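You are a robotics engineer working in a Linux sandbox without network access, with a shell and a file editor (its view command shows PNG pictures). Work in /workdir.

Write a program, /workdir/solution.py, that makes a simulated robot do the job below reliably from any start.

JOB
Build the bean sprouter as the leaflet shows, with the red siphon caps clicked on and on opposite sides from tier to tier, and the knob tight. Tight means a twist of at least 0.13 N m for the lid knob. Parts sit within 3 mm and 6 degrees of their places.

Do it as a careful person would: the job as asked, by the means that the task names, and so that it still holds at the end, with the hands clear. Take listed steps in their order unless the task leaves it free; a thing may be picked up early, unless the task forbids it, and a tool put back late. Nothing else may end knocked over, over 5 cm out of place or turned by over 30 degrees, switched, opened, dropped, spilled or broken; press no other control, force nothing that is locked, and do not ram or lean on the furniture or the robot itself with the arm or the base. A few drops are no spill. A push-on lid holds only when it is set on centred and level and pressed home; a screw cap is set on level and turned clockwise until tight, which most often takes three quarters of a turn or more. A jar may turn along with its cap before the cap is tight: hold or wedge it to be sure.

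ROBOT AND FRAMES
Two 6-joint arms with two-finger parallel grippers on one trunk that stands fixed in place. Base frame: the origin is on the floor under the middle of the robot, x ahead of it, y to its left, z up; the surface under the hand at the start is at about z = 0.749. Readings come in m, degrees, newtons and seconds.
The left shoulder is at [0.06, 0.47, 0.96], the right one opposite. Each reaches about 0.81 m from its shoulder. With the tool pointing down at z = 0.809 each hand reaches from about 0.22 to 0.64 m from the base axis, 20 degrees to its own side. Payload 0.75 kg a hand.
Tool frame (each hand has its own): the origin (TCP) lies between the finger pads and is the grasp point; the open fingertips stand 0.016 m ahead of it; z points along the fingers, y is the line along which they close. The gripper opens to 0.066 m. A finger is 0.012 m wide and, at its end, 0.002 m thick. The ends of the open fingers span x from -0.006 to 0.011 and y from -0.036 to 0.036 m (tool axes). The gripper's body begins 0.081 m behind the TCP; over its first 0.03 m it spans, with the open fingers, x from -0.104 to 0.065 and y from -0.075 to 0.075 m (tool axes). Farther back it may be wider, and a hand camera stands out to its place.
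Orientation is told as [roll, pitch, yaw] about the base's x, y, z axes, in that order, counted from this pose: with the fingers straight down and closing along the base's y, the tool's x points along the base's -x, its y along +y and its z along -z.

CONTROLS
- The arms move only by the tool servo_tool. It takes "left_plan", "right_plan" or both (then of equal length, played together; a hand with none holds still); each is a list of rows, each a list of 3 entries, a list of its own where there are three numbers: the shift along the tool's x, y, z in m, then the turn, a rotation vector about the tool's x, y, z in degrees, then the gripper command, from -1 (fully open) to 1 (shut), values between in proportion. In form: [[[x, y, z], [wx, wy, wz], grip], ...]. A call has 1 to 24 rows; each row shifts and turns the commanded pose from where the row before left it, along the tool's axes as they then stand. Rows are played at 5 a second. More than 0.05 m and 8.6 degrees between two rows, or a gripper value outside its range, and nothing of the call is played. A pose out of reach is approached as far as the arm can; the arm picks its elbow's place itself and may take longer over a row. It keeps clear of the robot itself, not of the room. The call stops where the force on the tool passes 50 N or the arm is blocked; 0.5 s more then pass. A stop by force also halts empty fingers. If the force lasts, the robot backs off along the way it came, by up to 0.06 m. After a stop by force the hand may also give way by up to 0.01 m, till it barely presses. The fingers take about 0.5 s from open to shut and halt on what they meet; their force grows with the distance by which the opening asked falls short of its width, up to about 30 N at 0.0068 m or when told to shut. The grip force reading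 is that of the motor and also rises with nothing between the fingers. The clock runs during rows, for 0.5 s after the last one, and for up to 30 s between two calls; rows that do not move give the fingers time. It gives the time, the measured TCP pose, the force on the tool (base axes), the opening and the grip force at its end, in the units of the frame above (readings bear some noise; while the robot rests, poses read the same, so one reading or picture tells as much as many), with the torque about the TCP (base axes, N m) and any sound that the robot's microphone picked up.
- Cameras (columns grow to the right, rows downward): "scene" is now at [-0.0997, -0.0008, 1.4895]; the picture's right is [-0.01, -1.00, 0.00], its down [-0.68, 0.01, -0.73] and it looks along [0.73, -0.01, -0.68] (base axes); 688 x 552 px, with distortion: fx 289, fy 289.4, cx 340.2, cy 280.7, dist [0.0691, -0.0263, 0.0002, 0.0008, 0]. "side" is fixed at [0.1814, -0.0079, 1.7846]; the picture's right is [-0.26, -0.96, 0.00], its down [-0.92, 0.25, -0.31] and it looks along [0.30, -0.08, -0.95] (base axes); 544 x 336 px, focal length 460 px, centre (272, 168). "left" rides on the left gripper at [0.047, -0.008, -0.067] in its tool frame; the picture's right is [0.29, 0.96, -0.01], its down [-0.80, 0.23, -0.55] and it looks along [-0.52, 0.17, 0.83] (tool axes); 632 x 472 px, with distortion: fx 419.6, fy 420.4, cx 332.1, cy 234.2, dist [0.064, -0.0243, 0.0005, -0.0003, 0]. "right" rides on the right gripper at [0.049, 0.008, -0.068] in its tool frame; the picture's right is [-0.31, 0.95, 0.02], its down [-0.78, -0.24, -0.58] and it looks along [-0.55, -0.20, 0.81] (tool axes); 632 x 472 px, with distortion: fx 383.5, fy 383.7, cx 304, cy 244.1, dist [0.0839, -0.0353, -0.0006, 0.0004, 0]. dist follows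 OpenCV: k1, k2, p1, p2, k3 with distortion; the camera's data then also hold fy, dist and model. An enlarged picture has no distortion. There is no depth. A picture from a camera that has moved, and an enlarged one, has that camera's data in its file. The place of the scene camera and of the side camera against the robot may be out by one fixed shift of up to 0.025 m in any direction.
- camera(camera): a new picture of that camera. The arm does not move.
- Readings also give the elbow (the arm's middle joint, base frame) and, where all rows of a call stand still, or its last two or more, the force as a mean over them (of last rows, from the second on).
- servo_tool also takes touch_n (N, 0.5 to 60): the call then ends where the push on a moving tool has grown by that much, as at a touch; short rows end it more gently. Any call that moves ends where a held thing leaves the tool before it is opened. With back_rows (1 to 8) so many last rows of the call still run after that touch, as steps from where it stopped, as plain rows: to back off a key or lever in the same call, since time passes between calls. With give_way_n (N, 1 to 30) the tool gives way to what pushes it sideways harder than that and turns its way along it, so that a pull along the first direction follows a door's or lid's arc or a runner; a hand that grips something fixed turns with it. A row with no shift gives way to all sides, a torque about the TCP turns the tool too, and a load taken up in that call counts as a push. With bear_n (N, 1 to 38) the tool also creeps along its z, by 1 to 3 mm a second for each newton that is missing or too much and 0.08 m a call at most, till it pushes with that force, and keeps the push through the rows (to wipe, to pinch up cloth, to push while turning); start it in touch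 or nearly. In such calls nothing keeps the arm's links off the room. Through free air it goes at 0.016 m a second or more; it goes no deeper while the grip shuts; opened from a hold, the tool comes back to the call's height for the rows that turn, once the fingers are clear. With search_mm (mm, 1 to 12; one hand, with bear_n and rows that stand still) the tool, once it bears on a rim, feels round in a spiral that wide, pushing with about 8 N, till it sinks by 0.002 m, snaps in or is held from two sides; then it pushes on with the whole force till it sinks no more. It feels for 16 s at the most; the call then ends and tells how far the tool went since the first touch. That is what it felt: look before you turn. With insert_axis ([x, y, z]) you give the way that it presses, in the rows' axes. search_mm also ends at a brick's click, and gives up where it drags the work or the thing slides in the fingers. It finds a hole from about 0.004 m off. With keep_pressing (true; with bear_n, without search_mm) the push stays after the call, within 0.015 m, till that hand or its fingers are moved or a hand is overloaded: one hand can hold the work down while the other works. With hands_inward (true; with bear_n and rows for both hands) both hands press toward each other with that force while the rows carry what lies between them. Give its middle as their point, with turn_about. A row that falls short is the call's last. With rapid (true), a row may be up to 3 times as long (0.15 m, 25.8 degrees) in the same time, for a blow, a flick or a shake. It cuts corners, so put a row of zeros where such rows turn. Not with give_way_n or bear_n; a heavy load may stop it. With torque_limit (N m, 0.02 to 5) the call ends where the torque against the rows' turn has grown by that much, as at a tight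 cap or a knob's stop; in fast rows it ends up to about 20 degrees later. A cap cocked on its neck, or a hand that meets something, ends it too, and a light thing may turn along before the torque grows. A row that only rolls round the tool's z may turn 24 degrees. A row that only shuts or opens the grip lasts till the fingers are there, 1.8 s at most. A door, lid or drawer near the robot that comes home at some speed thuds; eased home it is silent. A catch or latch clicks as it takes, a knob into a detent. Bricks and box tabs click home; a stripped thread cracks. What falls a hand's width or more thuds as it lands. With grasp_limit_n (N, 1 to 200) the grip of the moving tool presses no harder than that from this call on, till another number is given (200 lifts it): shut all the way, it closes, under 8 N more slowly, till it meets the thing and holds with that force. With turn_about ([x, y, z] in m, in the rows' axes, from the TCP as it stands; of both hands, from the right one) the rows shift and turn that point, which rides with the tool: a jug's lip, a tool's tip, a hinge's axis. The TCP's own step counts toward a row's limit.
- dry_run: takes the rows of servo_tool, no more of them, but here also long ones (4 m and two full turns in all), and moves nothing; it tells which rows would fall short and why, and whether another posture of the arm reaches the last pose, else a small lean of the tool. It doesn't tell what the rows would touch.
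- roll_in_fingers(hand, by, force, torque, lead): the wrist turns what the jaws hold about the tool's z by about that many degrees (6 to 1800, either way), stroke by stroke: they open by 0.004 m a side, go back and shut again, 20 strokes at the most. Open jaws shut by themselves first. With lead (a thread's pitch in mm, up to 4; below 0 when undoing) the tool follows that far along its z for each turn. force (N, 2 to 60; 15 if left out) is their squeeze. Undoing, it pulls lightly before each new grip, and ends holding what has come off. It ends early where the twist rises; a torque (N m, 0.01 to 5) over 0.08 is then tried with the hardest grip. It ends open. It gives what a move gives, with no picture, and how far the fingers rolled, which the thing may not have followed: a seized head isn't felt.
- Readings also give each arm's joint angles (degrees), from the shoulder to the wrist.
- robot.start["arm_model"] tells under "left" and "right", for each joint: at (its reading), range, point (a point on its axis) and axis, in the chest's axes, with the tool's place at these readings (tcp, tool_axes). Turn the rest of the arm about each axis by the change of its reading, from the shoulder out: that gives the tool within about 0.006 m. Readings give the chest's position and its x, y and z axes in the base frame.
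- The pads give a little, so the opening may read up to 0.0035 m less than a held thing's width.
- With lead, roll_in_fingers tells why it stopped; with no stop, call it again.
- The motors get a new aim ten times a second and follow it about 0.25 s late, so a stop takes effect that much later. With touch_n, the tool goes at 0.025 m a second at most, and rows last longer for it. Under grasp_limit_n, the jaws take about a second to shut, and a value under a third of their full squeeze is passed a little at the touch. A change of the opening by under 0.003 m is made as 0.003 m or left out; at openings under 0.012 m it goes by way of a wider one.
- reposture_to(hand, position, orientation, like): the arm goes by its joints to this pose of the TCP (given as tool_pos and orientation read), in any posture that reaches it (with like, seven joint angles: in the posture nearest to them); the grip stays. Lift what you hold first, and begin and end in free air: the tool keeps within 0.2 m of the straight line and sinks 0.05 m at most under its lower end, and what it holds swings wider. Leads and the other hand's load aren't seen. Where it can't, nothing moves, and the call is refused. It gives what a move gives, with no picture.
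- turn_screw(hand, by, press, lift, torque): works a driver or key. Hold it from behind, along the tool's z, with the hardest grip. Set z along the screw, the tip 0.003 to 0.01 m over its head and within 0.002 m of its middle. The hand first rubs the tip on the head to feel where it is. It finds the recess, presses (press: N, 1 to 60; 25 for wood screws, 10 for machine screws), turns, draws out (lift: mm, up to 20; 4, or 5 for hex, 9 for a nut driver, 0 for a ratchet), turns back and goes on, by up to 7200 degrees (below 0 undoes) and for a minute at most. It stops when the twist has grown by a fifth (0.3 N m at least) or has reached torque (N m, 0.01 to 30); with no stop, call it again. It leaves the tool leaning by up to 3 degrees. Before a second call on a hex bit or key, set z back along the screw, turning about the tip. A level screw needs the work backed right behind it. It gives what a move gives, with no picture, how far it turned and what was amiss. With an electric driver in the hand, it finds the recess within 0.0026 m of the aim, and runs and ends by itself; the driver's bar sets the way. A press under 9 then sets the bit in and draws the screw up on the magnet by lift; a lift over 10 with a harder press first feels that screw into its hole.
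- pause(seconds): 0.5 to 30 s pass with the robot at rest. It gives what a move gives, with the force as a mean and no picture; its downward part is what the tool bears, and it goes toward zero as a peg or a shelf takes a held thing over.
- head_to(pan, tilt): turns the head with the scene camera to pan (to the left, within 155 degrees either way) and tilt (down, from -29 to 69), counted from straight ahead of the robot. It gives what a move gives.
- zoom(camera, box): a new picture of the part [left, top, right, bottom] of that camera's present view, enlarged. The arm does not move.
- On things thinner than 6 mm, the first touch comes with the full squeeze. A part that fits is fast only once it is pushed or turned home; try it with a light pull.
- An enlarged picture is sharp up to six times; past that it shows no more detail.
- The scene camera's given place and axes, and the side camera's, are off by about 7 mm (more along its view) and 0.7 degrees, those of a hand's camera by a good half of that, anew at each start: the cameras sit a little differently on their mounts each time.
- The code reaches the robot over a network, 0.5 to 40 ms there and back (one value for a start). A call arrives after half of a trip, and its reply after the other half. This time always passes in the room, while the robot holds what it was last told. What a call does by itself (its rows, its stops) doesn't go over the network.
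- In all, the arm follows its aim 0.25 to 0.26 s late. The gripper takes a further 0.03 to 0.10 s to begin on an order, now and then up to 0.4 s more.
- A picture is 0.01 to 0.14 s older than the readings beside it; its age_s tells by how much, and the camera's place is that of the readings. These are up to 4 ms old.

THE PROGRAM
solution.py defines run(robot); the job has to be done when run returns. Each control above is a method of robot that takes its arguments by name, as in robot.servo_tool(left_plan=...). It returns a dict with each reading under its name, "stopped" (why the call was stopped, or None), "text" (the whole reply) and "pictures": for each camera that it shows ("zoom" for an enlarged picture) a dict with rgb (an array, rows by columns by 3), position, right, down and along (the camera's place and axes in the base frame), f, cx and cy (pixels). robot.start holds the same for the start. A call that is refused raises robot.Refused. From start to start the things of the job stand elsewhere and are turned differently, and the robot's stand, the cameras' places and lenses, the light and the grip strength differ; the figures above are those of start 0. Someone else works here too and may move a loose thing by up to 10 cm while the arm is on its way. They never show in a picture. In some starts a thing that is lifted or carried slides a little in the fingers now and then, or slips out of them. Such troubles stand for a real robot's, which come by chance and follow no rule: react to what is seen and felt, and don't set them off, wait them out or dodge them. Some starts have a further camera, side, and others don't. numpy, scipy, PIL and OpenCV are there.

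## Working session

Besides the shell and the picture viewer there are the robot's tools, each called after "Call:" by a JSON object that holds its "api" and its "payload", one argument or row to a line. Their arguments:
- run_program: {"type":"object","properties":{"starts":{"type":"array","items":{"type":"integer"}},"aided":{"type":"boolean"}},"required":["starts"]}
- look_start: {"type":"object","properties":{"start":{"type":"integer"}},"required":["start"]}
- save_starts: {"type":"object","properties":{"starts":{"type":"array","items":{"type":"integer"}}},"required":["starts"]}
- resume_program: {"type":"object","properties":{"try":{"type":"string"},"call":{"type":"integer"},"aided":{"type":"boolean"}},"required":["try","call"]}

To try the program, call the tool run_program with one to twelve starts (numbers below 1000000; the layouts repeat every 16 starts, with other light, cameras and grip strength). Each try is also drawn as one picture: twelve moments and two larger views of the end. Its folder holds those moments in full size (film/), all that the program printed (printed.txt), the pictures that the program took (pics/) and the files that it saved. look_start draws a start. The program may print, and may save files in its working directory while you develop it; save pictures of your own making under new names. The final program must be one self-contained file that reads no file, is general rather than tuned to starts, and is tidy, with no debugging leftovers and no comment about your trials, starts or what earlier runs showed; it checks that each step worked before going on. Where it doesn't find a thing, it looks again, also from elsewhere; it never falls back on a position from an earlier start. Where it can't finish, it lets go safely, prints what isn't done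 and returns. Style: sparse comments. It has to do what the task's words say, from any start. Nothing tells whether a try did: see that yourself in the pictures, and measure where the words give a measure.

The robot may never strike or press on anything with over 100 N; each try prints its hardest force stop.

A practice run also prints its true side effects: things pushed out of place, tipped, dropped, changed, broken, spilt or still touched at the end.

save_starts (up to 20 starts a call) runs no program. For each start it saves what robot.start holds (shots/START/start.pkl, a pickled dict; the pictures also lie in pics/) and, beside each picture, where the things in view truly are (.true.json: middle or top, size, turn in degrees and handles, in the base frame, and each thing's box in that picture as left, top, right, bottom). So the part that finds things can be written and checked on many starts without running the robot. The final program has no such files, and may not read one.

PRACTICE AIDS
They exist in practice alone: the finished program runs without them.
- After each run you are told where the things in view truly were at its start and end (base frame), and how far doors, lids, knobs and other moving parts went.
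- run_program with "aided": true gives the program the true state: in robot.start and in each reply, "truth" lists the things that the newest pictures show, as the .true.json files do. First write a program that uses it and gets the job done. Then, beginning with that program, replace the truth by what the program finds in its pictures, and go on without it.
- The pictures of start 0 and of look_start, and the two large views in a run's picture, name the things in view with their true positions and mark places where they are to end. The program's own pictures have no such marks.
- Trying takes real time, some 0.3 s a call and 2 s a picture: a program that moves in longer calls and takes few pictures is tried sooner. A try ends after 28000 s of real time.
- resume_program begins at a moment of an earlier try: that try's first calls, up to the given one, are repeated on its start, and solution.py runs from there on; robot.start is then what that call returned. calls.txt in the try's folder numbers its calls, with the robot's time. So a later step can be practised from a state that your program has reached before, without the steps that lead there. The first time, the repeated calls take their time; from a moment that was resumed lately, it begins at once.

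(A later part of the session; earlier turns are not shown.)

```bash
cd /workdir; d=$(ls -d runs/* | tail -1); echo $d; cat $d/printed.txt | cut -c1-260; ls $d/pics | head -40; head -5 $d/calls.txt
```

```text
runs/003_start0
 0.0 [0.3639, -0.3589, 0.9909] [-0.2, 0.5, 0.1] [-0.1, 0.6, -0.2] [0.01, 0.0, -0.02] [20.0, -4.7, 0.0, 108.9, 0.0, 76.5, 19.9] 0.066 None ['scene', 'right', 'left', 'side']
t: 0.8
left_tool_pos: [0.3505, 0.0497, 0.9655]
left_orientation: [0.8, 0.4, -0.2]
left_force: [-1.7, 1.5, -0.6]
left_mean force: [-0.72, 1.5, -0.59]
left_torque: [-0.13, -0.01, -0.01]
left_gripper_width: 0.066
left_grip_force: 0.1
left_joint angles: [55.4, 33.3, 0.0, 59.1, -0.1, 88.5, 55.2]
left_elbow: [0.1819, 0.2929, 1.1779]
right_tool_pos: [0.364, -0.3589, 0.9909]
right_orientation: [-0.2, 0.5, 0.1]
right_force: [1.7, 0.8, 1.5]
right_mean force: [1.26, 0.89, 0.79]
right_torque: [-0.07, 0.13, 0.04]
right_gripper_width: 0.066
right_grip_force: 0.1
right_joint angles: [20.0, -4.7, 0.0, 108.9, 0.0, 76.5, 19.9]
right_elbow: [0.0919, -0.4579, 1.2639]
right joints allow a turn about the tool's z of: [150.0, -190.0]
chest position: [0.0001, 0.0, 0.96]
chest axes: [[1.0, 0.0, 0.0], [0.0, 1.0, 0.0], [0.0, 0.0, 1.0]]
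head pan, tilt: [-0.4, 42.8]
['stopped', 'text', 't', 'left_tool_pos', 'left_orientation', 'left_force', 'left_mean force', 'left_torque', 'left_gripper_width', 'left_grip_force', 'left_joint angles', 'left_elbow', 'right_tool_pos', 'right_orientation', 'right_force', 'right_mean force', 
zero 1.5 [0.364, -0.3589, 0.9909] [-0.2, 0.5, 0.1] [1.6, 0.7, 1.2] [-0.09, 0.13, 0.0] [20.0, -4.7, 0.0, 108.9, 0.0, 76.5, 19.9] 0.066 None []
zero 2.2 [0.364, -0.3589, 0.9909] [-0.2, 0.5, 0.1] [1.4, 1.2, 1.4] [-0.11, 0.13, 0.01] [20.0, -4.7, 0.0, 108.9, 0.0, 76.5, 19.9] 0.066 None []
zero 2.9 [0.364, -0.3589, 0.9909] [-0.2, 0.5, 0.1] [1.6, 0.8, 1.0] [-0.08, 0.12, -0.02] [20.0, -4.7, 0.0, 108.9, 0.0, 76.5, 19.9] 0.066 None []
down80 4.2 [0.366, -0.3582, 0.9166] [0.1, -0.2, 0.1] [1.2, 0.3, 2.6] [-0.07, 0.12, 0.0] [20.0, 0.3, 0.0, 118.1, 0.0, 61.4, 19.9] 0.066 None []
zero 5.0 [0.3659, -0.3584, 0.9164] [0.1, -0.2, 0.1] [1.5, 0.1, 2.4] [-0.05, 0.12, 0.0] [20.0, 0.4, 0.0, 118.2, 0.0, 61.2, 19.9] 0.066 None []
zero 5.7 [0.3658, -0.3584, 0.9164] [0.1, -0.2, 0.1] [0.9, 0.7, 3.1] [-0.06, 0.1, -0.03] [20.0, 0.4, 0.0, 118.2, 0.0, 61.2, 19.9] 0.066 None []
pause 8.2 [0.3658, -0.3584, 0.9164] [0.1, -0.2, 0.1] [0.5, 0.3, 3.1] [-0.02, 0.13, 0.01] [20.0, 0.4, 0.0, 118.2, 0.0, 61.2, 19.9] 0.066 None []
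t: 8.2
left_tool_pos: [0.3505, 0.0497, 0.9655]
left_orientation: [0.8, 0.4, -0.2]
left_force: [-1.2, 0.7, -0.7]
left_mean force: [-1.36, 2.08, -1.04]
left_torque: [-0.09, -0.05, -0.01]
left_gripper_width: 0.066
left_grip_force: 0.0
left_joint angles: [55.4, 33.3, 0.0, 59.1, -0.1, 88.5, 55.2]
left_elbow: [0.1819, 0.2929, 1.1779]
right_tool_pos: [0.3658, -0.3584, 0.9164]
right_orientation: [0.1, -0.2, 0.1]
right_force: [0.5, 0.3, 3.1]
right_mean force: [1.0, 0.17, 2.69]
right_torque: [-0.02, 0.13, 0.01]
right_gripper_width: 0.066
right_grip_force: 0.1
right_joint angles: [20.0, 0.4, 0.0, 118.2, 0.0, 61.2, 19.9]
right_elbow: [0.118, -0.4492, 1.2601]
chest position: [0.0001, 0.0, 0.96]
chest axes: [[1.0, 0.0, 0.0], [0.0, 1.0, 0.0], [0.0, 0.0, 1.0]]
head pan, tilt: [-0.4, 42.8]
ax0 1 8.9 [0.3648, -0.3587, 0.9152] [0.0, 0.0, 0.1] [1.0, 0.4, 2.1] [-0.02, 0.14, 0.02] [20.0, 0.4, 0.0, 118.4, 0.0, 61.2, 19.9] 0.066 None []
ax0 1 9.7 [0.3636, -0.3584, 0.9146] [0.0, 0.1, 0.2] [2.0, 0.2, 2.4] [-0.07, 0.14, -0.02] [20.1, 0.4, 0.0, 118.6, 0.0, 61.2, 19.9] 0.066 None []
ax0 1 10.4 [0.3632, -0.3585, 0.914] [0.0, 0.1, 0.2] [1.5, 0.1, 2.1] [-0.02, 0.04, 0.02] [20.2, 0.4, 0.0, 118.7, 0.0, 61.1, 20.0] 0.066 None []
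ax0 1 11.1 [0.3609, -0.359, 0.9122] [-0.2, 0.5, 0.2] [3.5, 0.8, 1.1] [-0.04, 0.14, 0.02] [20.2, 0.4, 0.0, 119.2, 0.0, 61.0, 20.0] 0.066 None []
ax0 1 11.8 [0.3605, -0.359, 0.9118] [-0.2, 0.5, 0.2] [3.3, 0.6, 1.4] [-0.04, 0.13, -0.01] [20.2, 0.4, 0.0, 119.2, 0.0, 61.0, 20.0] 0.066 None []
ax0 1 12.5 [0.3589, -0.3592, 0.9099] [-0.3, 0.7, 0.2] [4.3, -0.1, 1.0] [-0.07, 0.11, 0.01] [20.3, 0.4, 0.0, 119.6, 0.0, 60.8, 20.1] 0.066 None []
ax0 1 13.2 [0.3584, -0.3592, 0.9096] [-0.3, 0.8, 0.2] [3.4, 0.5, 0.8] [0.0, 0.03, 0.01] [20.4, 0.4, 0.0, 119.7, 0.0, 60.8, 20.1] 0.066 None []
ax0 1 14.0 [0.3575, -0.3597, 0.9091] [-0.3, 0.9, 0.2] [5.1, 1.6, 0.4] [-0.05, 0.12, 0.04] [20.4, 0.4, 0.0, 119.9, 0.0, 60.8, 20.1] 0.066 None []
ax0 -1 14.7 [0.3571, -0.3598, 0.9088] [-0.4, 1.0, 0.2] [2.6, 1.0, -0.4] [-0.02, 0.08, 0.0] [20.4, 0.4, 0.0, 119.9, 0.0, 60.8, 20.2] 0.066 None []
ax0 -1 15.4 [0.3571, -0.3598, 0.9088] [-0.4, 1.0, 0.2] [3.6, 1.1, 0.6] [-0.02, 0.14, 0.01] [20.4, 0.4, 0.0, 119.9, 0.0, 60.8, 20.2] 0.066 None []
ax0 -1 16.1 [0.3571, -0.3598, 0.9088] [-0.4, 1.0, 0.2] [0.9, 0.1, 0.1] [0.0, 0.11, 0.0] [20.4, 0.4, 0.0, 119.9, 0.0, 60.8, 20.2] 0.066 None []
ax0 -1 16.9 [0.3571, -0.3598, 0.9088] [-0.4, 1.0, 0.2] [-2.2, -0.3, -0.9] [0.02, -0.07, -0.05] [20.4, 0.4, 0.0, 119.9, 0.0, 60.8, 20.2] 0.066 None []
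ax0 -1 17.6 [0.3571, -0.3598, 0.9088] [-0.4, 1.0, 0.2] [-3.0, -0.5, -1.6] [0.04, -0.06, -0.04] [20.4, 0.4, 0.0, 119.9, 0.0, 60.8, 20.2] 0.066 None []
ax0 -1 18.3 [0.358, -0.3592, 0.9093] [-0.3, 0.8, 0.2] [-2.5, -1.4, -1.9] [0.06, -0.1, 0.01] [20.4, 0.4, 0.0, 119.7, 0.0, 60.8, 20.2] 0.066 None []
ax0 -1 19.0 [0.359, -0.3592, 0.9098] [-0.2, 0.7, 0.1] [-4.2, -1.0, -2.2] [0.05, -0.09, -0.01] [20.3, 0.4, 0.0, 119.6, 0.0, 60.8, 20.1] 0.066 None []
ax0 -1 19.7 [0.3601, -0.359, 0.9108] [-0.2, 0.5, 0.1] [-4.4, -1.0, -1.1] [0.04, -0.07, -0.02] [20.3, 0.4, 0.0, 119.4, 0.0, 60.8, 20.1] 0.066 None []
ax1 1 20.5 [0.3611, -0.3588, 0.9121] [-0.2, 0.4, 0.1] [-4.3, -1.8, -2.2] [0.06, -0.14, 0.0] [20.3, 0.4, 0.0, 119.1, 0.0, 61.0, 20.1] 0.066 None []
ax1 1 21.2 [0.3609, -0.3583, 0.9121] [-0.2, 0.4, 0.2] [-4.1, -1.5, -0.1] [0.04, 0.02, 0.02] [20.4, 0.4, 0.0, 119.1, 0.0, 61.0, 20.1] 0.066 None []
ax1 1 21.9 [0.3609, -0.3584, 0.9121] [-0.2, 0.4, 0.2] [-4.1, -2.4, -1.2] [0.01, 0.01, 0.03] [20.4, 0.4, 0.0, 119.1, 0.0, 61.0, 20.1] 0.066 None []
ax1 1 22.6 [0.3608, -0.3566, 0.912] [-0.2, 0.5, 0.2] [-4.8, -1.9, 0.5] [0.04, 0.03, -0.01] [20.7, 0.5, 0.0, 119.0, 0.0, 61.0, 20.4] 0.066 None []
ax1 1 23.4 [0.3619, -0.3561, 0.9128] [-0.1, 0.3, 0.2] [-5.4, -2.3, -1.0] [0.06, -0.11, -0.01] [20.7, 0.5, 0.0, 118.8, 0.0, 61.0, 20.4] 0.066 None []
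ax1 1 24.1 [0.362, -0.3557, 0.9126] [-0.1, 0.3, 0.2] [-4.2, -3.8, -1.0] [0.01, -0.11, 0.0] [20.7, 0.6, 0.0, 118.8, 0.0, 61.0, 20.5] 0.066 None []
ax1 1 24.8 [0.3616, -0.3554, 0.9123] [-0.1, 0.4, 0.2] [-5.7, -1.6, -1.1] [0.03, -0.08, 0.03] [20.8, 0.6, 0.0, 118.8, 0.0, 61.0, 20.6] 0.066 None []
ax1 1 25.5 [0.3612, -0.354, 0.912] [-0.2, 0.4, 0.1] [-5.0, -1.4, -0.6] [0.04, -0.08, 0.01] [21.0, 0.7, 0.0, 118.7, 0.0, 61.0, 20.8] 0.066 None []
ax1 -1 26.2 [0.3621, -0.3541, 0.9127] [-0.1, 0.3, 0.1] [-4.9, -1.7, -0.8] [0.04, -0.13, 0.0] [21.0, 0.7, 0.0, 118.6, 0.0, 61.1, 20.8] 0.066 None []
ax1 -1 26.9 [0.3621, -0.3541, 0.9128] [-0.1, 0.3, 0.1] [-5.6, -1.8, -0.6] [0.06, -0.13, -0.01] [21.0, 0.7, 0.0, 118.6, 0.0, 61.1, 20.8] 0.066 None []
ax1 -1 27.7 [0.3621, -0.3541, 0.9127] [-0.1, 0.3, 0.1] [-3.6, -0.5, 0.5] [0.04, 0.06, -0.03] [21.0, 0.7, 0.0, 118.6, 0.0, 61.1, 20.8] 0.066 None []
ax1 -1 28.4 [0.3628, -0.3552, 0.9127] [-0.1, 0.3, 0.1] [-1.8, -0.9, -0.5] [-0.02, -0.02, -0.01] [20.8, 0.7, 0.0, 118.6, 0.0, 61.1, 20.6] 0.066 None []
ax1 -1 29.1 [0.3629, -0.3556, 0.9127] [-0.1, 0.3, 0.1] [-0.9, -0.7, 1.2] [-0.03, 0.1, -0.01] [20.7, 0.7, 0.0, 118.6, 0.0, 61.1, 20.5] 0.066 None []
ax1 -1 29.8 [0.3633, -0.3574, 0.9128] [-0.1, 0.3, 0.1] [0.6, 1.2, 0.9] [-0.05, 0.13, -0.04] [20.3, 0.7, 0.0, 118.6, 0.0, 61.1, 20.2] 0.066 None []
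ax1 -1 30.6 [0.3637, -0.3581, 0.9126] [-0.1, 0.3, 0.1] [0.7, 1.0, 1.1] [-0.05, 0.13, 0.0] [20.2, 0.7, 0.0, 118.6, 0.0, 61.1, 20.0] 0.066 None []
ax1 -1 31.3 [0.3638, -0.3585, 0.9125] [-0.1, 0.3, 0.1] [1.9, 2.1, 0.5] [-0.04, 0.16, -0.03] [20.1, 0.7, 0.0, 118.6, 0.0, 61.1, 20.0] 0.066 None []
ax2 1 32.0 [0.3638, -0.3585, 0.9125] [-0.1, 0.3, 0.1] [3.4, 1.9, 1.4] [-0.03, 0.11, -0.04] [20.1, 0.7, 0.0, 118.6, 0.0, 61.1, 20.0] 0.066 None []
ax2 1 32.7 [0.3642, -0.3583, 0.9126] [-0.1, 0.2, 0.1] [0.1, 1.0, 1.3] [0.0, 0.14, -0.03] [20.1, 0.7, 0.0, 118.6, 0.0, 60.9, 20.0] 0.066 None []
ax2 1 33.4 [0.3648, -0.3582, 0.9124] [0.0, 0.0, 0.1] [0.6, 0.1, 1.4] [-0.05, 0.15, -0.04] [20.1, 0.7, 0.0, 118.6, 0.0, 60.7, 20.0] 0.066 None []
ax2 1 34.2 [0.3655, -0.3579, 0.9127] [0.1, -0.2, 0.1] [0.9, 0.5, 3.2] [-0.01, 0.14, -0.02] [20.1, 0.7, 0.0, 118.6, 0.0, 60.5, 20.0] 0.066 None []
ax2 1 34.9 [0.3654, -0.358, 0.9119] [0.1, -0.2, 0.1] [0.8, 0.5, 2.6] [-0.02, 0.14, -0.01] [20.1, 0.7, 0.0, 118.8, 0.0, 60.3, 20.0] 0.066 None []
ax2 1 35.6 [0.3651, -0.3581, 0.9111] [0.1, -0.2, 0.1] [0.7, 0.9, 2.7] [-0.02, 0.14, -0.01] [20.1, 0.8, 0.0, 118.9, 0.0, 60.1, 20.0] 0.066 None []
ax2 1 36.3 [0.3649, -0.3582, 0.9095] [0.1, -0.2, 0.1] [0.5, 1.1, 2.4] [-0.06, 0.13, -0.02] [20.1, 0.9, 0.0, 119.1, 0.0, 59.8, 20.0] 0.066 None []
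ax2 1 37.0 [0.3652, -0.3583, 0.9086] [0.1, -0.2, 0.1] [0.9, 0.8, 3.6] [-0.05, 0.13, -0.01] [20.1, 1.0, 0.0, 119.1, 0.0, 59.7, 20.0] 0.066 None []
ax2 -1 37.8 [0.3652, -0.3583, 0.9086] [0.1, -0.2, 0.1] [0.0, 0.2, 1.7] [0.02, -0.04, -0.02] [20.1, 1.0, 0.0, 119.1, 0.0, 59.7, 20.0] 0.066 None []
ax2 -1 38.5 [0.365, -0.3584, 0.9086] [0.1, -0.2, 0.1] [-0.4, 0.7, 0.7] [0.05, -0.11, -0.03] [20.1, 1.0, 0.0, 119.1, 0.0, 59.7, 20.0] 0.066 None []
ax2 -1 39.2 [0.3643, -0.3586, 0.9086] [0.0, 0.0, 0.1] [-0.3, -0.5, -0.2] [0.07, -0.14, -0.02] [20.1, 1.0, 0.0, 119.1, 0.0, 59.9, 20.0] 0.066 None []
ax2 -1 39.9 [0.3637, -0.3588, 0.9085] [-0.1, 0.2, 0.1] [-1.1, -0.9, 0.3] [0.02, -0.11, -0.01] [20.1, 1.0, 0.0, 119.1, 0.0, 60.1, 20.0] 0.066 None []
ax2 -1 40.6 [0.3632, -0.3589, 0.9085] [-0.1, 0.4, 0.1] [-1.2, -0.4, -1.5] [0.05, -0.08, -0.03] [20.1, 1.0, 0.0, 119.1, 0.0, 60.3, 20.0] 0.066 None []
ax2 -1 41.4 [0.3632, -0.3589, 0.9085] [-0.1, 0.4, 0.1] [-1.5, 0.1, -0.2] [0.05, -0.12, 0.0] [20.1, 1.0, 0.0, 119.1, 0.0, 60.3, 20.0] 0.066 None []
ax2 -1 42.1 [0.3627, -0.3593, 0.9086] [-0.2, 0.5, 0.1] [-1.0, -0.8, -1.7] [0.07, -0.13, 0.0] [20.1, 1.0, 0.0, 119.1, 0.0, 60.5, 20.0] 0.066 None []
ax2 -1 42.8 [0.362, -0.3593, 0.9085] [-0.3, 0.7, 0.1] [-1.2, -0.8, -2.0] [0.06, -0.11, -0.03] [20.1, 1.0, 0.0, 119.1, 0.0, 60.7, 20.0] 0.066 None []
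right hand would fall short: row 1 (row 1: the arm is stretched; short by 0.128 m and 0.0 degrees; no clear posture reaches the last pose from here) ['stopped', 'text', 'right hand would fall short', 'truth', 'pictures']
taken ['stopped', 'text', 'taken', 'truth', 'pictures']
grip-0.5 43.8 [0.3619, -0.3593, 0.9085] [-0.3, 0.7, 0.1] [-0.5, 0.0, -2.3] [0.01, -0.14, -0.02] [20.1, 1.0, 0.0, 119.1, 0.0, 60.7, 20.0] 0.0499 None []
0.0
grip0 44.5 [0.3619, -0.3593, 0.9085] [-0.3, 0.7, 0.1] [-0.9, -0.4, -0.5] [-0.03, -0.15, -0.03] [20.1, 1.0, 0.0, 119.1, 0.0, 60.7, 20.0] 0.0329 None []
0.1
grip0.5 45.4 [0.3619, -0.3593, 0.9085] [-0.3, 0.7, 0.1] [-1.7, -0.3, -2.1] [0.02, -0.13, -0.01] [20.1, 1.0, 0.0, 119.1, 0.0, 60.7, 20.0] 0.0161 None []
0.0
grip0.8 46.4 [0.3619, -0.3593, 0.9085] [-0.3, 0.7, 0.1] [-2.3, 0.1, -0.8] [0.04, -0.11, -0.02] [20.1, 1.0, 0.0, 119.1, 0.0, 60.7, 20.0] 0.0059 None []
0.0
grip1 47.3 [0.362, -0.3593, 0.9085] [-0.3, 0.7, 0.1] [-1.3, 0.8, -1.1] [0.03, -0.12, -0.02] [20.1, 1.0, 0.0, 119.1, 0.0, 60.7, 20.0] 0.0 None []
22.9
000_left.json
000_left.png
000_right.json
000_right.png
000_scene.json
000_scene.png
000_side.json
000_side.png
066_right.json
066_right.png
068_right.json
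068_right.png
070_right.json
070_right.png
072_right.json
072_right.png
075_right.json
075_right.png
077_right.json
077_right.png
1 0.8 s servo_tool
2 1.5 s servo_tool
3 2.2 s servo_tool
4 2.9 s servo_tool
5 4.2 s servo_tool
```

```bash
cd /workdir; cat > mont.py <<'E'
import sys,glob
from PIL import Image, ImageDraw
def mont(files,out,cols=3,w=632):
    ims=[Image.open(f).convert('RGB') for f in files]
    h=max(int(i.size[1]*w/i.size[0]) for i in ims)
    M=Image.new('RGB',(cols*w,((len(ims)+cols-1)//cols)*h))
    for k,i in enumerate(ims):
        j=i.resize((w,int(i.size[1]*w/i.size[0])),Image.LANCZOS)
        ImageDraw.Draw(j).text((3,3),files[k].split('/')[-1],fill=(255,255,0))
        M.paste(j,((k%cols)*w,(k//cols)*h))
    M.save(out)
if __name__=='__main__':
    mont(sys.argv[3:],'/workdir/pics/m.png',int(sys.argv[1]),int(sys.argv[2]))
E
python3 mont.py 3 500 runs/003_start0/pics/0[67]*_right.png
```

```text
(no output)
```

View /workdir/pics/m.png

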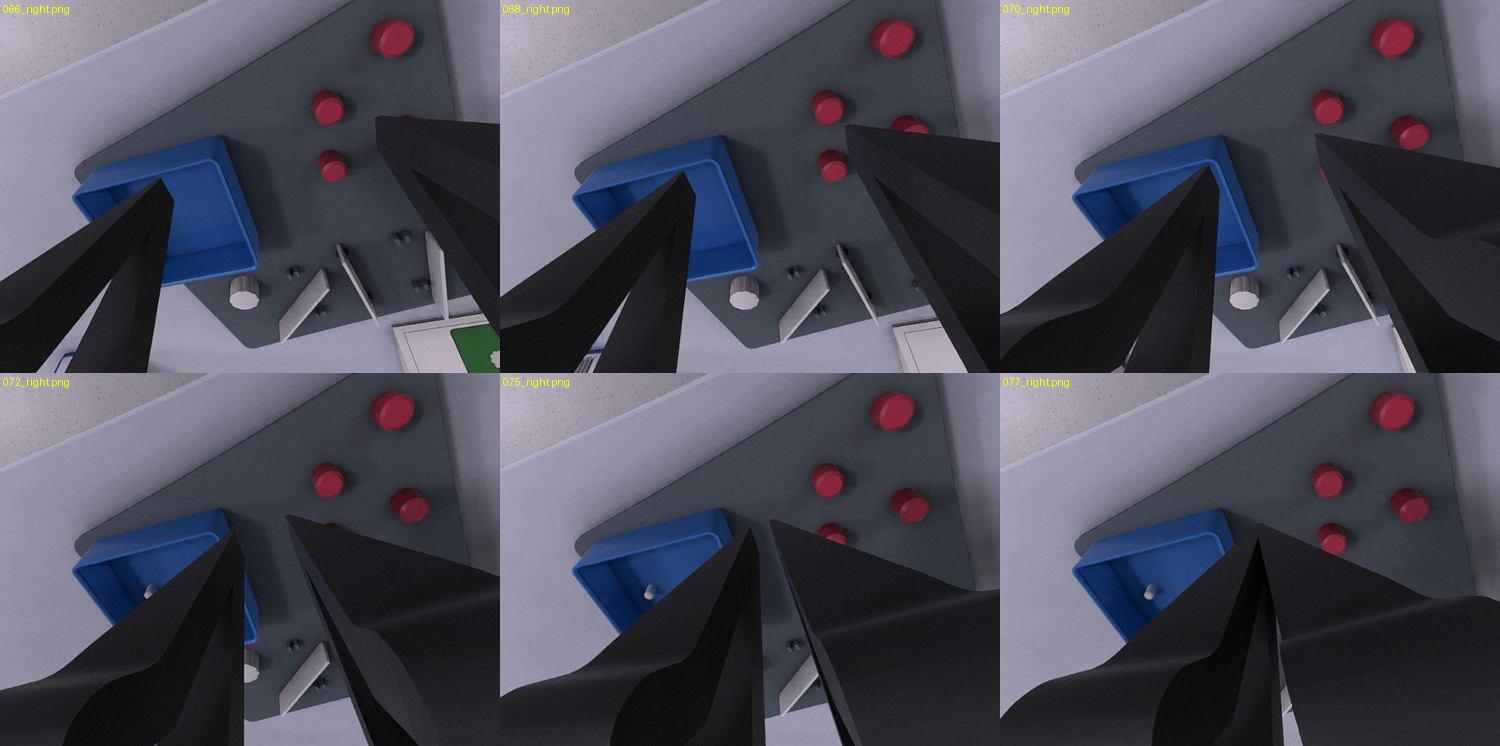

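```bash
cd /workdir
python3 - <<'E'
import pickle,numpy as np,json,glob
from scipy.spatial.transform import Rotation as Ro
np.set_printoptions(precision=3,suppress=True,linewidth=200)
R0=np.diag([-1.,1,-1])
for s in range(16):
    d=pickle.load(open(f'shots/{s}/start.pkl','rb'))
    o=[]
    for h in('left','right'):
        p=np.array(d[h+'_tool_pos']);R=Ro.from_euler('xyz',d[h+'_orientation'],degrees=True).as_matrix()@R0
        c=d['pictures'][h]
        o+= [R.T@(c['position']-p),R.T@c['along'],R.T@c['right']]
    print(s,*o,d['pictures']['scene']['position'])
E
```

```text
0 [ 0.046 -0.009 -0.068] [-0.524  0.167  0.835] [ 0.286  0.958 -0.012] [ 0.049  0.007 -0.069] [-0.549 -0.197  0.812] [-0.308  0.951  0.022] [-0.1   -0.001  1.49 ]
1 [ 0.051 -0.015 -0.069] [-0.535  0.177  0.826] [ 0.225  0.972 -0.062] [ 0.05   0.017 -0.071] [-0.616 -0.12   0.778] [-0.292  0.953 -0.084] [-0.118 -0.011  1.467]
2 [ 0.048 -0.012 -0.071] [-0.594  0.219  0.774] [ 0.22   0.97  -0.105] [ 0.054  0.008 -0.07 ] [-0.528 -0.092  0.844] [-0.234  0.971 -0.04 ] [-0.109  0.004  1.476]
3 [ 0.055 -0.014 -0.07 ] [-0.626  0.147  0.766] [0.309 0.948 0.07 ] [ 0.049  0.013 -0.071] [-0.557 -0.088  0.826] [-0.173  0.985 -0.012] [-0.111 -0.01   1.475]
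4 [ 0.049 -0.019 -0.069] [-0.544  0.11   0.832] [0.232 0.972 0.023] [ 0.044  0.017 -0.069] [-0.562 -0.093  0.822] [-0.143  0.99   0.015] [-0.11  -0.01   1.476]
5 [ 0.048 -0.016 -0.072] [-0.563  0.156  0.811] [ 0.186  0.981 -0.06 ] [ 0.049  0.017 -0.074] [-0.526 -0.194  0.828] [-0.233  0.969  0.079] [-0.13  -0.009  1.456]
6 [ 0.05  -0.019 -0.068] [-0.578  0.193  0.793] [ 0.237  0.969 -0.063] [ 0.047  0.004 -0.069] [-0.581 -0.208  0.786] [-0.348  0.938 -0.009] [-0.12   0.005  1.465]
7 [ 0.055 -0.012 -0.07 ] [-0.524  0.193  0.829] [ 0.266  0.962 -0.055] [ 0.053  0.013 -0.07 ] [-0.627 -0.113  0.771] [-0.191  0.981 -0.011] [-0.107 -0.008  1.479]
8 [ 0.048 -0.019 -0.067] [-0.529  0.133  0.838] [ 0.233  0.972 -0.007] [ 0.049  0.015 -0.07 ] [-0.62  -0.155  0.769] [-0.2    0.979  0.036] [-0.119  0.006  1.465]
9 [ 0.053 -0.012 -0.071] [-0.601  0.218  0.769] [ 0.211  0.971 -0.11 ] [ 0.049  0.017 -0.071] [-0.524 -0.116  0.844] [-0.258  0.966 -0.028] [-0.116 -0.013  1.47 ]
10 [ 0.05  -0.02  -0.069] [-0.651  0.111  0.751] [0.277 0.956 0.099] [ 0.054  0.012 -0.068] [-0.631 -0.138  0.764] [-0.277  0.959 -0.055] [-0.109  0.001  1.476]
11 [ 0.049 -0.017 -0.073] [-0.583  0.098  0.807] [0.265 0.961 0.076] [ 0.05   0.007 -0.073] [-0.581 -0.136  0.802] [-0.308  0.949 -0.062] [-0.124  0.013  1.462]
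12 [ 0.053 -0.013 -0.069] [-0.602  0.179  0.778] [ 0.27   0.963 -0.013] [ 0.05   0.006 -0.072] [-0.641 -0.129  0.757] [-0.217  0.976 -0.017] [-0.122 -0.003  1.462]
13 [ 0.049 -0.01  -0.072] [-0.56   0.217  0.799] [ 0.277  0.959 -0.065] [ 0.047  0.012 -0.072] [-0.549 -0.083  0.832] [-0.166  0.986 -0.01 ] [-0.118 -0.001  1.466]
14 [ 0.054 -0.021 -0.072] [-0.526  0.17   0.833] [ 0.26   0.965 -0.033] [ 0.054  0.009 -0.069] [-0.575 -0.118  0.81 ] [-0.161  0.986  0.03 ] [-0.098 -0.     1.492]
15 [ 0.049 -0.016 -0.072] [-0.608  0.217  0.764] [ 0.235  0.968 -0.087] [ 0.048  0.007 -0.069] [-0.512 -0.112  0.851] [-0.186  0.982  0.018] [-0.104 -0.019  1.485]
```

```bash
cd /workdir; python3 - <<'E'
import pickle,numpy as np,json,glob,cv2
def things(s):
    th={}
    for f in glob.glob(f'shots/{s}/pics/*.true.json'):
        for t in json.load(open(f))['things']:
            th[(t['name'],tuple(t['centre']))]=t
    return list(th.values())
S=330
M=np.full((4*250,4*400,3),255,np.uint8)
for s in range(16):
    im=np.full((250,400,3),255,np.uint8)
    P=lambda x,y:(int(200-y*S),int(250-x*S))
    for t in things(s):
        a=np.radians(t['yaw']);c,sn=np.cos(a),np.sin(a)
        pts=[P(t['centre'][0]+c*u*t['size'][0]/2-sn*v*t['size'][1]/2,t['centre'][1]+sn*u*t['size'][0]/2+c*v*t['size'][1]/2) for u,v in((1,1),(1,-1),(-1,-1),(-1,1))]
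        col={'sprouter basin':(0,120,0),'water tank':(255,0,0),'siphon cap':(0,0,255),'sprouter lid':(0,220,0)}.get(t['name'],(90,90,90))
        cv2.polylines(im,[np.array(pts)],True,col,1,cv2.LINE_AA)
        if t['tilt']: print(s,t)
    for y in(.47,-.47):
        cv2.circle(im,P(.06,y),int(.59*S),(200,200,0),1,cv2.LINE_AA); cv2.circle(im,P(.06,y),int(.535*S),(200,150,250),1,cv2.LINE_AA)
    cv2.putText(im,str(s),(5,20),0,.6,(0,0,0))
    M[s//4*250:s//4*250+250,s%4*400:s%4*400+400]=im
cv2.imwrite('pics/m.png',M)
E
```

```text
(no output)
```

View /workdir/pics/m.png

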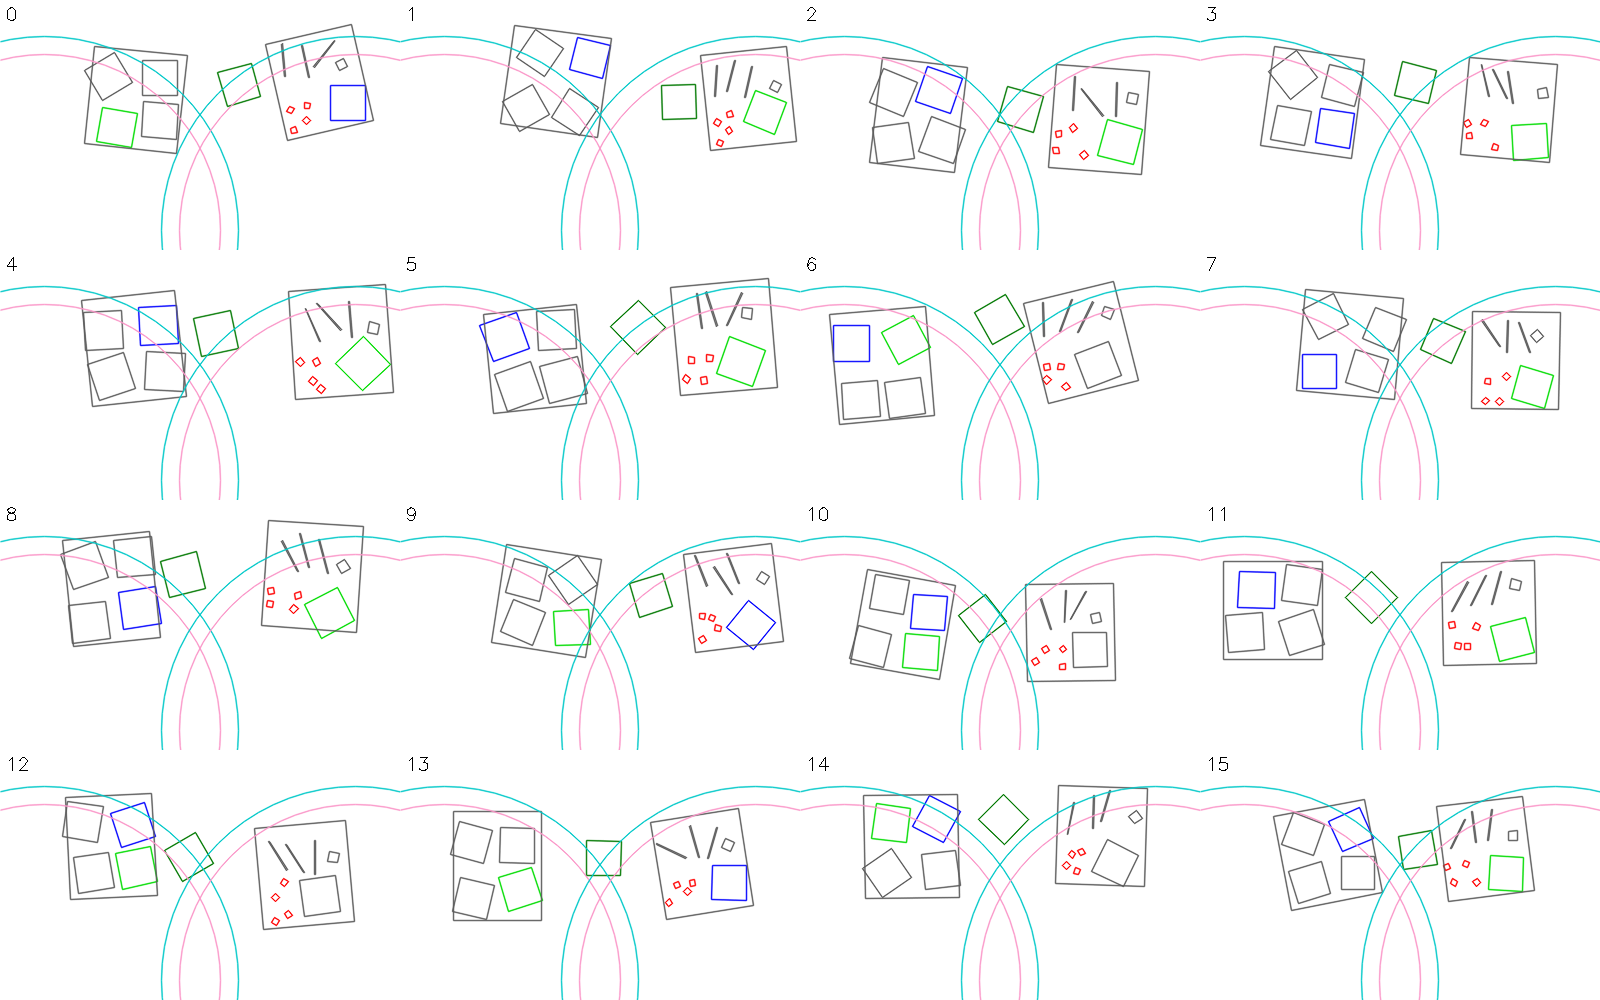

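```bash
cd /workdir; mkdir -p src; cat > src/x0.py <<'E'
import numpy as np, cv2, pickle
from scipy.spatial.transform import Rotation
np.set_printoptions(precision=4,suppress=True,linewidth=200)
DOWN = np.diag([-1.0, 1.0, -1.0])
UP = np.array([0.0, 0.0, 1.0])
def rot(v): return Rotation.from_rotvec(v).as_matrix()
def rotvec(R): return Rotation.from_matrix(R).as_rotvec()
def unit(v): return np.asarray(v, float) / np.linalg.norm(v)
def frame(p, R):
    T = np.eye(4); T[:3, :3] = R; T[:3, 3] = p
    return T
def yawed(a): return rot([0,0,np.radians(a)])
class Arm:
    def __init__(self, robot, name):
        self.robot, self.name = robot, name
        m = robot.start['arm_model'][name]
        keep = [0, 1, 3, 4, 5, 6]
        self.keep = keep
        chest = np.array(robot.start['chest position'])
        self.q0 = np.radians(m['at'])[keep]
        self.range = np.radians(m['range'])[keep]
        self.point = np.array(m['point'])[keep] + chest
        self.axis = np.array([unit(a) for a in np.array(m['axis'])[keep]])
        self.home = frame(np.array(m['tcp']) + chest, Rotation.from_matrix(np.array(m['tool_axes']).T).as_matrix())
        self.read(robot.start)
        self.cmd = self.T.copy()
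        self.grip = -1
    def read(self, r):
        n = self.name
        self.T = frame(r[n + '_tool_pos'], Rotation.from_euler('xyz', r[n + '_orientation'], degrees=True).as_matrix() @ DOWN)
        self.q = np.radians(r[n + '_joint angles'])[self.keep]
        self.force = np.array(r[n + '_force']); self.width = r[n + '_gripper_width']; self.last=r
    def fk(self, q):
        R, t = np.eye(3), np.zeros(3)
        ax, pt = [], []
        for a, p, d in zip(self.axis, self.point, q - self.q0):
            ax.append(R @ a); pt.append(R @ p + t)
            Q = rot(a * d)
            t = t + R @ (p - Q @ p); R = R @ Q
        T = frame(t, R) @ self.home
        ax, pt = np.array(ax), np.array(pt)
        return T, np.vstack([np.cross(ax, T[:3, 3] - pt).T, ax.T])
    def ik(self, T, q):
        q = q.copy()
        for _ in range(30):
            F, J = self.fk(q)
            e = np.r_[T[:3, 3] - F[:3, 3], rotvec(T[:3, :3] @ F[:3, :3].T)]
            if np.abs(e).max() < 1e-6: break
            q += np.clip(np.linalg.solve(J.T @ J + 1e-6 * np.eye(6), J.T @ e), -.3, .3)
        return q
    def play(self, poses, **kw):
        for i in range(0, len(poses), 24):
            rows = []
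            for T in poses[i:i + 24]:
                D = np.linalg.inv(self.cmd) @ T
                rows.append([D[:3, 3].tolist(), np.degrees(rotvec(D[:3, :3])).tolist(), self.grip]); self.cmd = T
            r = self.robot.servo_tool(**{self.name + '_plan': rows}, **kw)
            self.read(r)
            if r['stopped']: print('STOP', r['stopped']); break
        return r
    def line(self, T, step=0.03, turn=8, **kw):
        A = self.cmd
        d, w = T[:3, 3] - A[:3, 3], rotvec(T[:3, :3] @ A[:3, :3].T)
        n = int(max(np.linalg.norm(d) / step, np.degrees(np.linalg.norm(w)) / turn)) + 1
        return self.play([frame(A[:3, 3] + d * k / n, rot(w * k / n) @ A[:3, :3]) for k in range(1, n + 1)], **kw)
    def open(self, w, **kw):
        self.grip = float(np.clip(1 - w / 0.033, -1, 1))
        return self.play([self.cmd], **kw)
    def show(self,tag=''):
        r=self.last;h=self.name
        print(tag,r['t'],r[h+'_tool_pos'],r[h+'_orientation'],r[h+'_force'],r[h+'_torque'],r[h+'_joint angles'],r[h+'_gripper_width'],r['stopped'])
LOG=[]
def snap(robot,cam,box=None,arms=(),tag=''):
    r=robot.camera(camera=cam) if box is None else robot.zoom(camera=cam,box=[int(b) for b in box])
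    p=dict(r['pictures'][cam if box is None else 'zoom'])
    LOG.append(dict(cam=cam,box=box,tag=tag,pic=p,truth=r.get('truth'),arms={a.name:(a.T.copy(),a.q.copy(),a.width) for a in arms}))
    return p
def proj(p,X):
    d=np.atleast_2d(X)-p['position']
    return np.c_[d@p['right'],d@p['down']]/(d@p['along'])[:,None]*p['f']+[p['cx'],p['cy']]
def save(): pickle.dump(LOG,open('log.pkl','wb'))
E
cat > src/e1.py <<'E'
def run(robot):
    L,R=Arm(robot,'left'),Arm(robot,'right'); A=(L,R)
    sc=robot.start['pictures']['scene']
    def sz(X,w=115,tag=''):
        u,v=proj(sc,X)[0]; return snap(robot,'scene',[u-w/2,v-w*.4,u+w/2,v+w*.4],A,tag)
    # left looks at near tray
    for p,Rm in [((0.42,0.121,0.90),DOWN),((0.44,0.121,0.87),rot([0,np.radians(20),0])@DOWN),((0.36,0.16,0.87),yawed(-40)@rot([0,np.radians(-20),0])@DOWN),((0.38,0.252,0.86),DOWN)]:
        L.line(frame(p,Rm)); L.show(); snap(robot,'left',None,A,'top')
    # right looks at basin and caps, knob
    for p,Rm in [((0.52,-0.119,0.89),yawed(30)@DOWN),((0.46,-0.17,0.85),yawed(40)@rot([0,np.radians(-25),0])@DOWN),((0.54,-0.35,0.86),DOWN),((0.46,-0.449,0.89),DOWN)]:
        R.line(frame(p,Rm)); R.show(); snap(robot,'right',None,A,'top')
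    # pick tray by its +y wall
    L.open(0.03)
    L.line(frame((0.385,0.173,0.86),yawed(-4)@DOWN)); snap(robot,'left',None,A); sz([0.39,0.14,0.82])
    L.line(frame((0.385,0.173,0.803),yawed(-4)@DOWN),step=0.01); L.show(); snap(robot,'left',None,A); sz([0.39,0.14,0.82])
    L.open(0); L.show(); snap(robot,'left',None,A); sz([0.39,0.14,0.82])
    L.line(frame((0.385,0.173,0.95),yawed(-4)@DOWN),step=0.015); L.show(); snap(robot,'left',None,A); sz([0.39,0.14,0.95])
    L.line(frame((0.38,0.1,1.0),yawed(-4)@DOWN),step=0.015); L.show()
    R.line(frame((0.34,-0.2,0.97),yawed(60)@rot([0,np.radians(-30),0])@DOWN))
    R.line(frame((0.34,-0.12,0.97),yawed(70)@rot([0,np.radians(-72),0])@DOWN)); R.show()
    p=snap(robot,'right',None,A,'under')
    u,v=proj(p,[0.38,0.05,0.975])[0]
    snap(robot,'right',[max(0,u-150),max(0,v-110),u+150,v+110],A,'under')
    L.line(frame((0.38,0.1,1.0),rot([np.radians(-30),0,0])@yawed(-4)@DOWN),step=0.015); L.show()
    p=snap(robot,'right',None,A,'under')
    u,v=proj(p,[0.38,0.05,1.0])[0]
    snap(robot,'right',[max(0,u-150),max(0,v-110),u+150,v+110],A,'under')
    snap(robot,'scene',None,A)
    save()
E
cat src/x0.py src/e1.py > solution.py
```

```text
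(no output)
```

Call:
{"api": "run_program", "payload": {
  "starts": [0],
  "aided": true
}}

```text
start 0: the program ran to its end; ended at 29 s after 38 calls; force stops 0; side effects: sprout tray3 is still touched; picture: runs/004_start0/film.png
truly, at the start (base frame, m): sprouter basin middle [0.501, -0.119, 0.772], turned 106.0 degrees; seed tray middle [0.527, 0.276, 0.788], turned 31.0 degrees; seed divider middle [0.575, -0.252, 0.781], turned 95.0 degrees; seed tray middle [0.521, 0.121, 0.788], turned 91.0 degrees; seed divider middle [0.572, -0.319, 0.781], turned 103.0 degrees; seed tray middle [0.392, 0.121, 0.788], turned 176.0 degrees; seed divider middle [0.594, -0.377, 0.781], turned -128.0 degrees; water tank middle [0.445, -0.449, 0.789], turned -90.0 degrees; sprouter lid middle [0.371, 0.252, 0.783], turned -100.0 degrees; siphon cap middle [0.363, -0.284, 0.778], turned 17.0 degrees; siphon cap middle [0.392, -0.323, 0.778], turned -41.0 degrees; siphon cap middle [0.425, -0.274, 0.778], turned -115.0 degrees; siphon cap middle [0.437, -0.325, 0.778], turned 171.0 degrees; lid knob middle [0.562, -0.429, 0.778], turned 116.0 degrees; fittings board middle [0.507, -0.362, 0.763], turned -77.0 degrees; seed tray board middle [0.455, 0.195, 0.758], turned -96.0 degrees
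truly, at the end (base frame, m): sprouter basin middle [0.501, -0.119, 0.772], turned 106.0 degrees; seed tray middle [0.527, 0.276, 0.788], turned 31.0 degrees; seed divider middle [0.575, -0.252, 0.781], turned 95.0 degrees; seed tray middle [0.521, 0.121, 0.788], turned 91.0 degrees; seed divider middle [0.572, -0.319, 0.781], turned 103.0 degrees; seed tray middle [0.385, 0.04, 0.996], turned 177.0 degrees; seed divider middle [0.594, -0.377, 0.781], turned -128.0 degrees; water tank middle [0.445, -0.449, 0.789], turned -90.0 degrees; sprouter lid middle [0.371, 0.252, 0.783], turned -100.0 degrees; siphon cap middle [0.363, -0.284, 0.778], turned 17.0 degrees; siphon cap middle [0.392, -0.323, 0.778], turned -41.0 degrees; siphon cap middle [0.425, -0.274, 0.778], turned -115.0 degrees; siphon cap middle [0.437, -0.325, 0.778], turned 171.0 degrees; lid knob middle [0.562, -0.429, 0.778], turned 116.0 degrees; seed tray board middle [0.455, 0.195, 0.758], turned -96.0 degrees; fittings board middle [0.507, -0.362, 0.763], turned -77.0 degrees
truly, parts that move: kitchen scale tare button slides from 0 (shut) to 2 (open) mm: -0 at the start, -0 to -0 on the way, -0 at the end
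 1.4 [0.416, 0.1194, 0.8971] [0.6, 0.6, 0.1] [5.7, -5.0, 0.7] [0.07, 0.08, -0.01] [44.6, 33.2, 0.0, 72.6, 0.1, 75.0, 44.6] 0.066 None
 2.5 [0.4387, 0.1219, 0.8762] [-0.5, 19.6, 0.0] [-8.5, 6.9, -0.2] [-0.05, -0.11, 0.04] [37.9, 49.9, 0.0, 48.4, 12.4, 97.0, 37.7] 0.066 None
 4.5 [0.3606, 0.1583, 0.8643] [-0.4, -18.8, -39.2] [4.5, -3.9, -2.5] [0.03, 0.08, 0.0] [47.0, 14.2, 0.0, 113.4, -3.8, 33.8, 10.4] 0.066 None
 6.3 [0.3779, 0.2525, 0.8632] [-0.6, -0.5, -0.5] [-5.2, 2.6, -0.8] [-0.05, -0.13, -0.02] [34.3, 15.2, 0.0, 109.5, 0.3, 54.6, 33.6] 0.066 None
 9.0 [0.5203, -0.1212, 0.8908] [-0.2, 0.1, 29.7] [-9.2, -7.4, -2.1] [0.05, -0.06, 0.01] [37.2, 54.2, 0.0, 35.1, -0.2, 90.8, 7.4] 0.066 None
 10.4 [0.4591, -0.1698, 0.8359] [0.1, -23.0, 40.1] [5.4, 4.3, -1.8] [-0.03, 0.06, 0.01] [36.4, 25.9, 0.0, 101.9, 3.1, 29.3, -6.1] 0.066 None
 12.3 [0.5369, -0.3474, 0.8606] [0.2, -0.1, 0.7] [-7.2, -2.7, -0.8] [0.04, -0.02, -0.01] [14.3, 33.6, 0.0, 79.3, 0.2, 67.1, 13.5] 0.066 None
 13.9 [0.4615, -0.4475, 0.8807] [0.1, 1.3, 0.0] [6.1, 0.3, -0.8] [-0.01, 0.09, 0.0] [3.1, 17.3, 0.0, 102.4, 0.2, 61.6, 2.9] 0.066 None
 17.7 [0.3887, 0.1692, 0.8125] [-0.9, -0.5, -3.8] [1.4, -0.8, 2.9] [0.08, 0.11, 0.0] [42.3, 29.8, 0.0, 96.6, 0.5, 52.6, 38.1] 0.0301 None
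 18.7 [0.3886, 0.1692, 0.8116] [-1.0, -0.7, -3.8] [3.0, -1.0, 12.9] [0.23, 0.36, 0.0] [42.3, 29.8, 0.0, 96.9, 0.4, 52.1, 38.1] 0.0015 None
 21.3 [0.382, 0.1747, 0.9342] [0.6, 1.5, -4.0] [-1.2, 0.0, -4.1] [-0.07, -0.08, 0.04] [42.3, 19.5, 0.0, 87.8, 0.5, 74.3, 38.1] 0.0015 None
 23.0 [0.3801, 0.1027, 1.0017] [-0.6, -0.1, -4.0] [-5.2, 6.9, -2.7] [-0.09, -0.07, 0.0] [48.8, 26.1, 0.0, 64.2, 0.4, 89.3, 44.7] 0.0015 None
 27.5 [0.3427, -0.1214, 0.9751] [-2.4, -71.9, 72.1] [1.8, 1.1, 2.4] [-0.07, -0.01, -0.04] [38.2, 2.3, 0.0, 134.8, 127.8, 38.7, -146.4] 0.066 None
 28.8 [0.3809, 0.0991, 0.9904] [-28.9, -0.8, -3.8] [6.0, -4.9, 0.7] [0.13, 0.1, -0.03] [40.2, 14.7, 0.0, 88.8, 26.1, 60.5, 26.2] 0.0015 None
```

```bash
cd /workdir; d=$(ls -d runs/* | tail -1); echo $d; ls $d $d/pics | grep -v json | tr '\n' ' '; python3 mont.py 4 420 $(ls $d/pics/*.png | grep -v 000_)
```

```text
runs/004_start0
runs/004_start0: calls.txt film film.png log.pkl pics printed.txt solution.py  runs/004_start0/pics: 000_left.png 000_right.png 000_scene.png 000_side.png 002_left.png 004_left.png 006_left.png 009_left.png 011_right.png 013_right.png 016_right.png 018_right.png 021_left.png 022_zoom.png 025_left.png 026_zoom.png 028_left.png 029_zoom.png 031_left.png 032_zoom.png 037_right.png 038_zoom.png 041_right.png 042_zoom.png 043_scene.png 
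```

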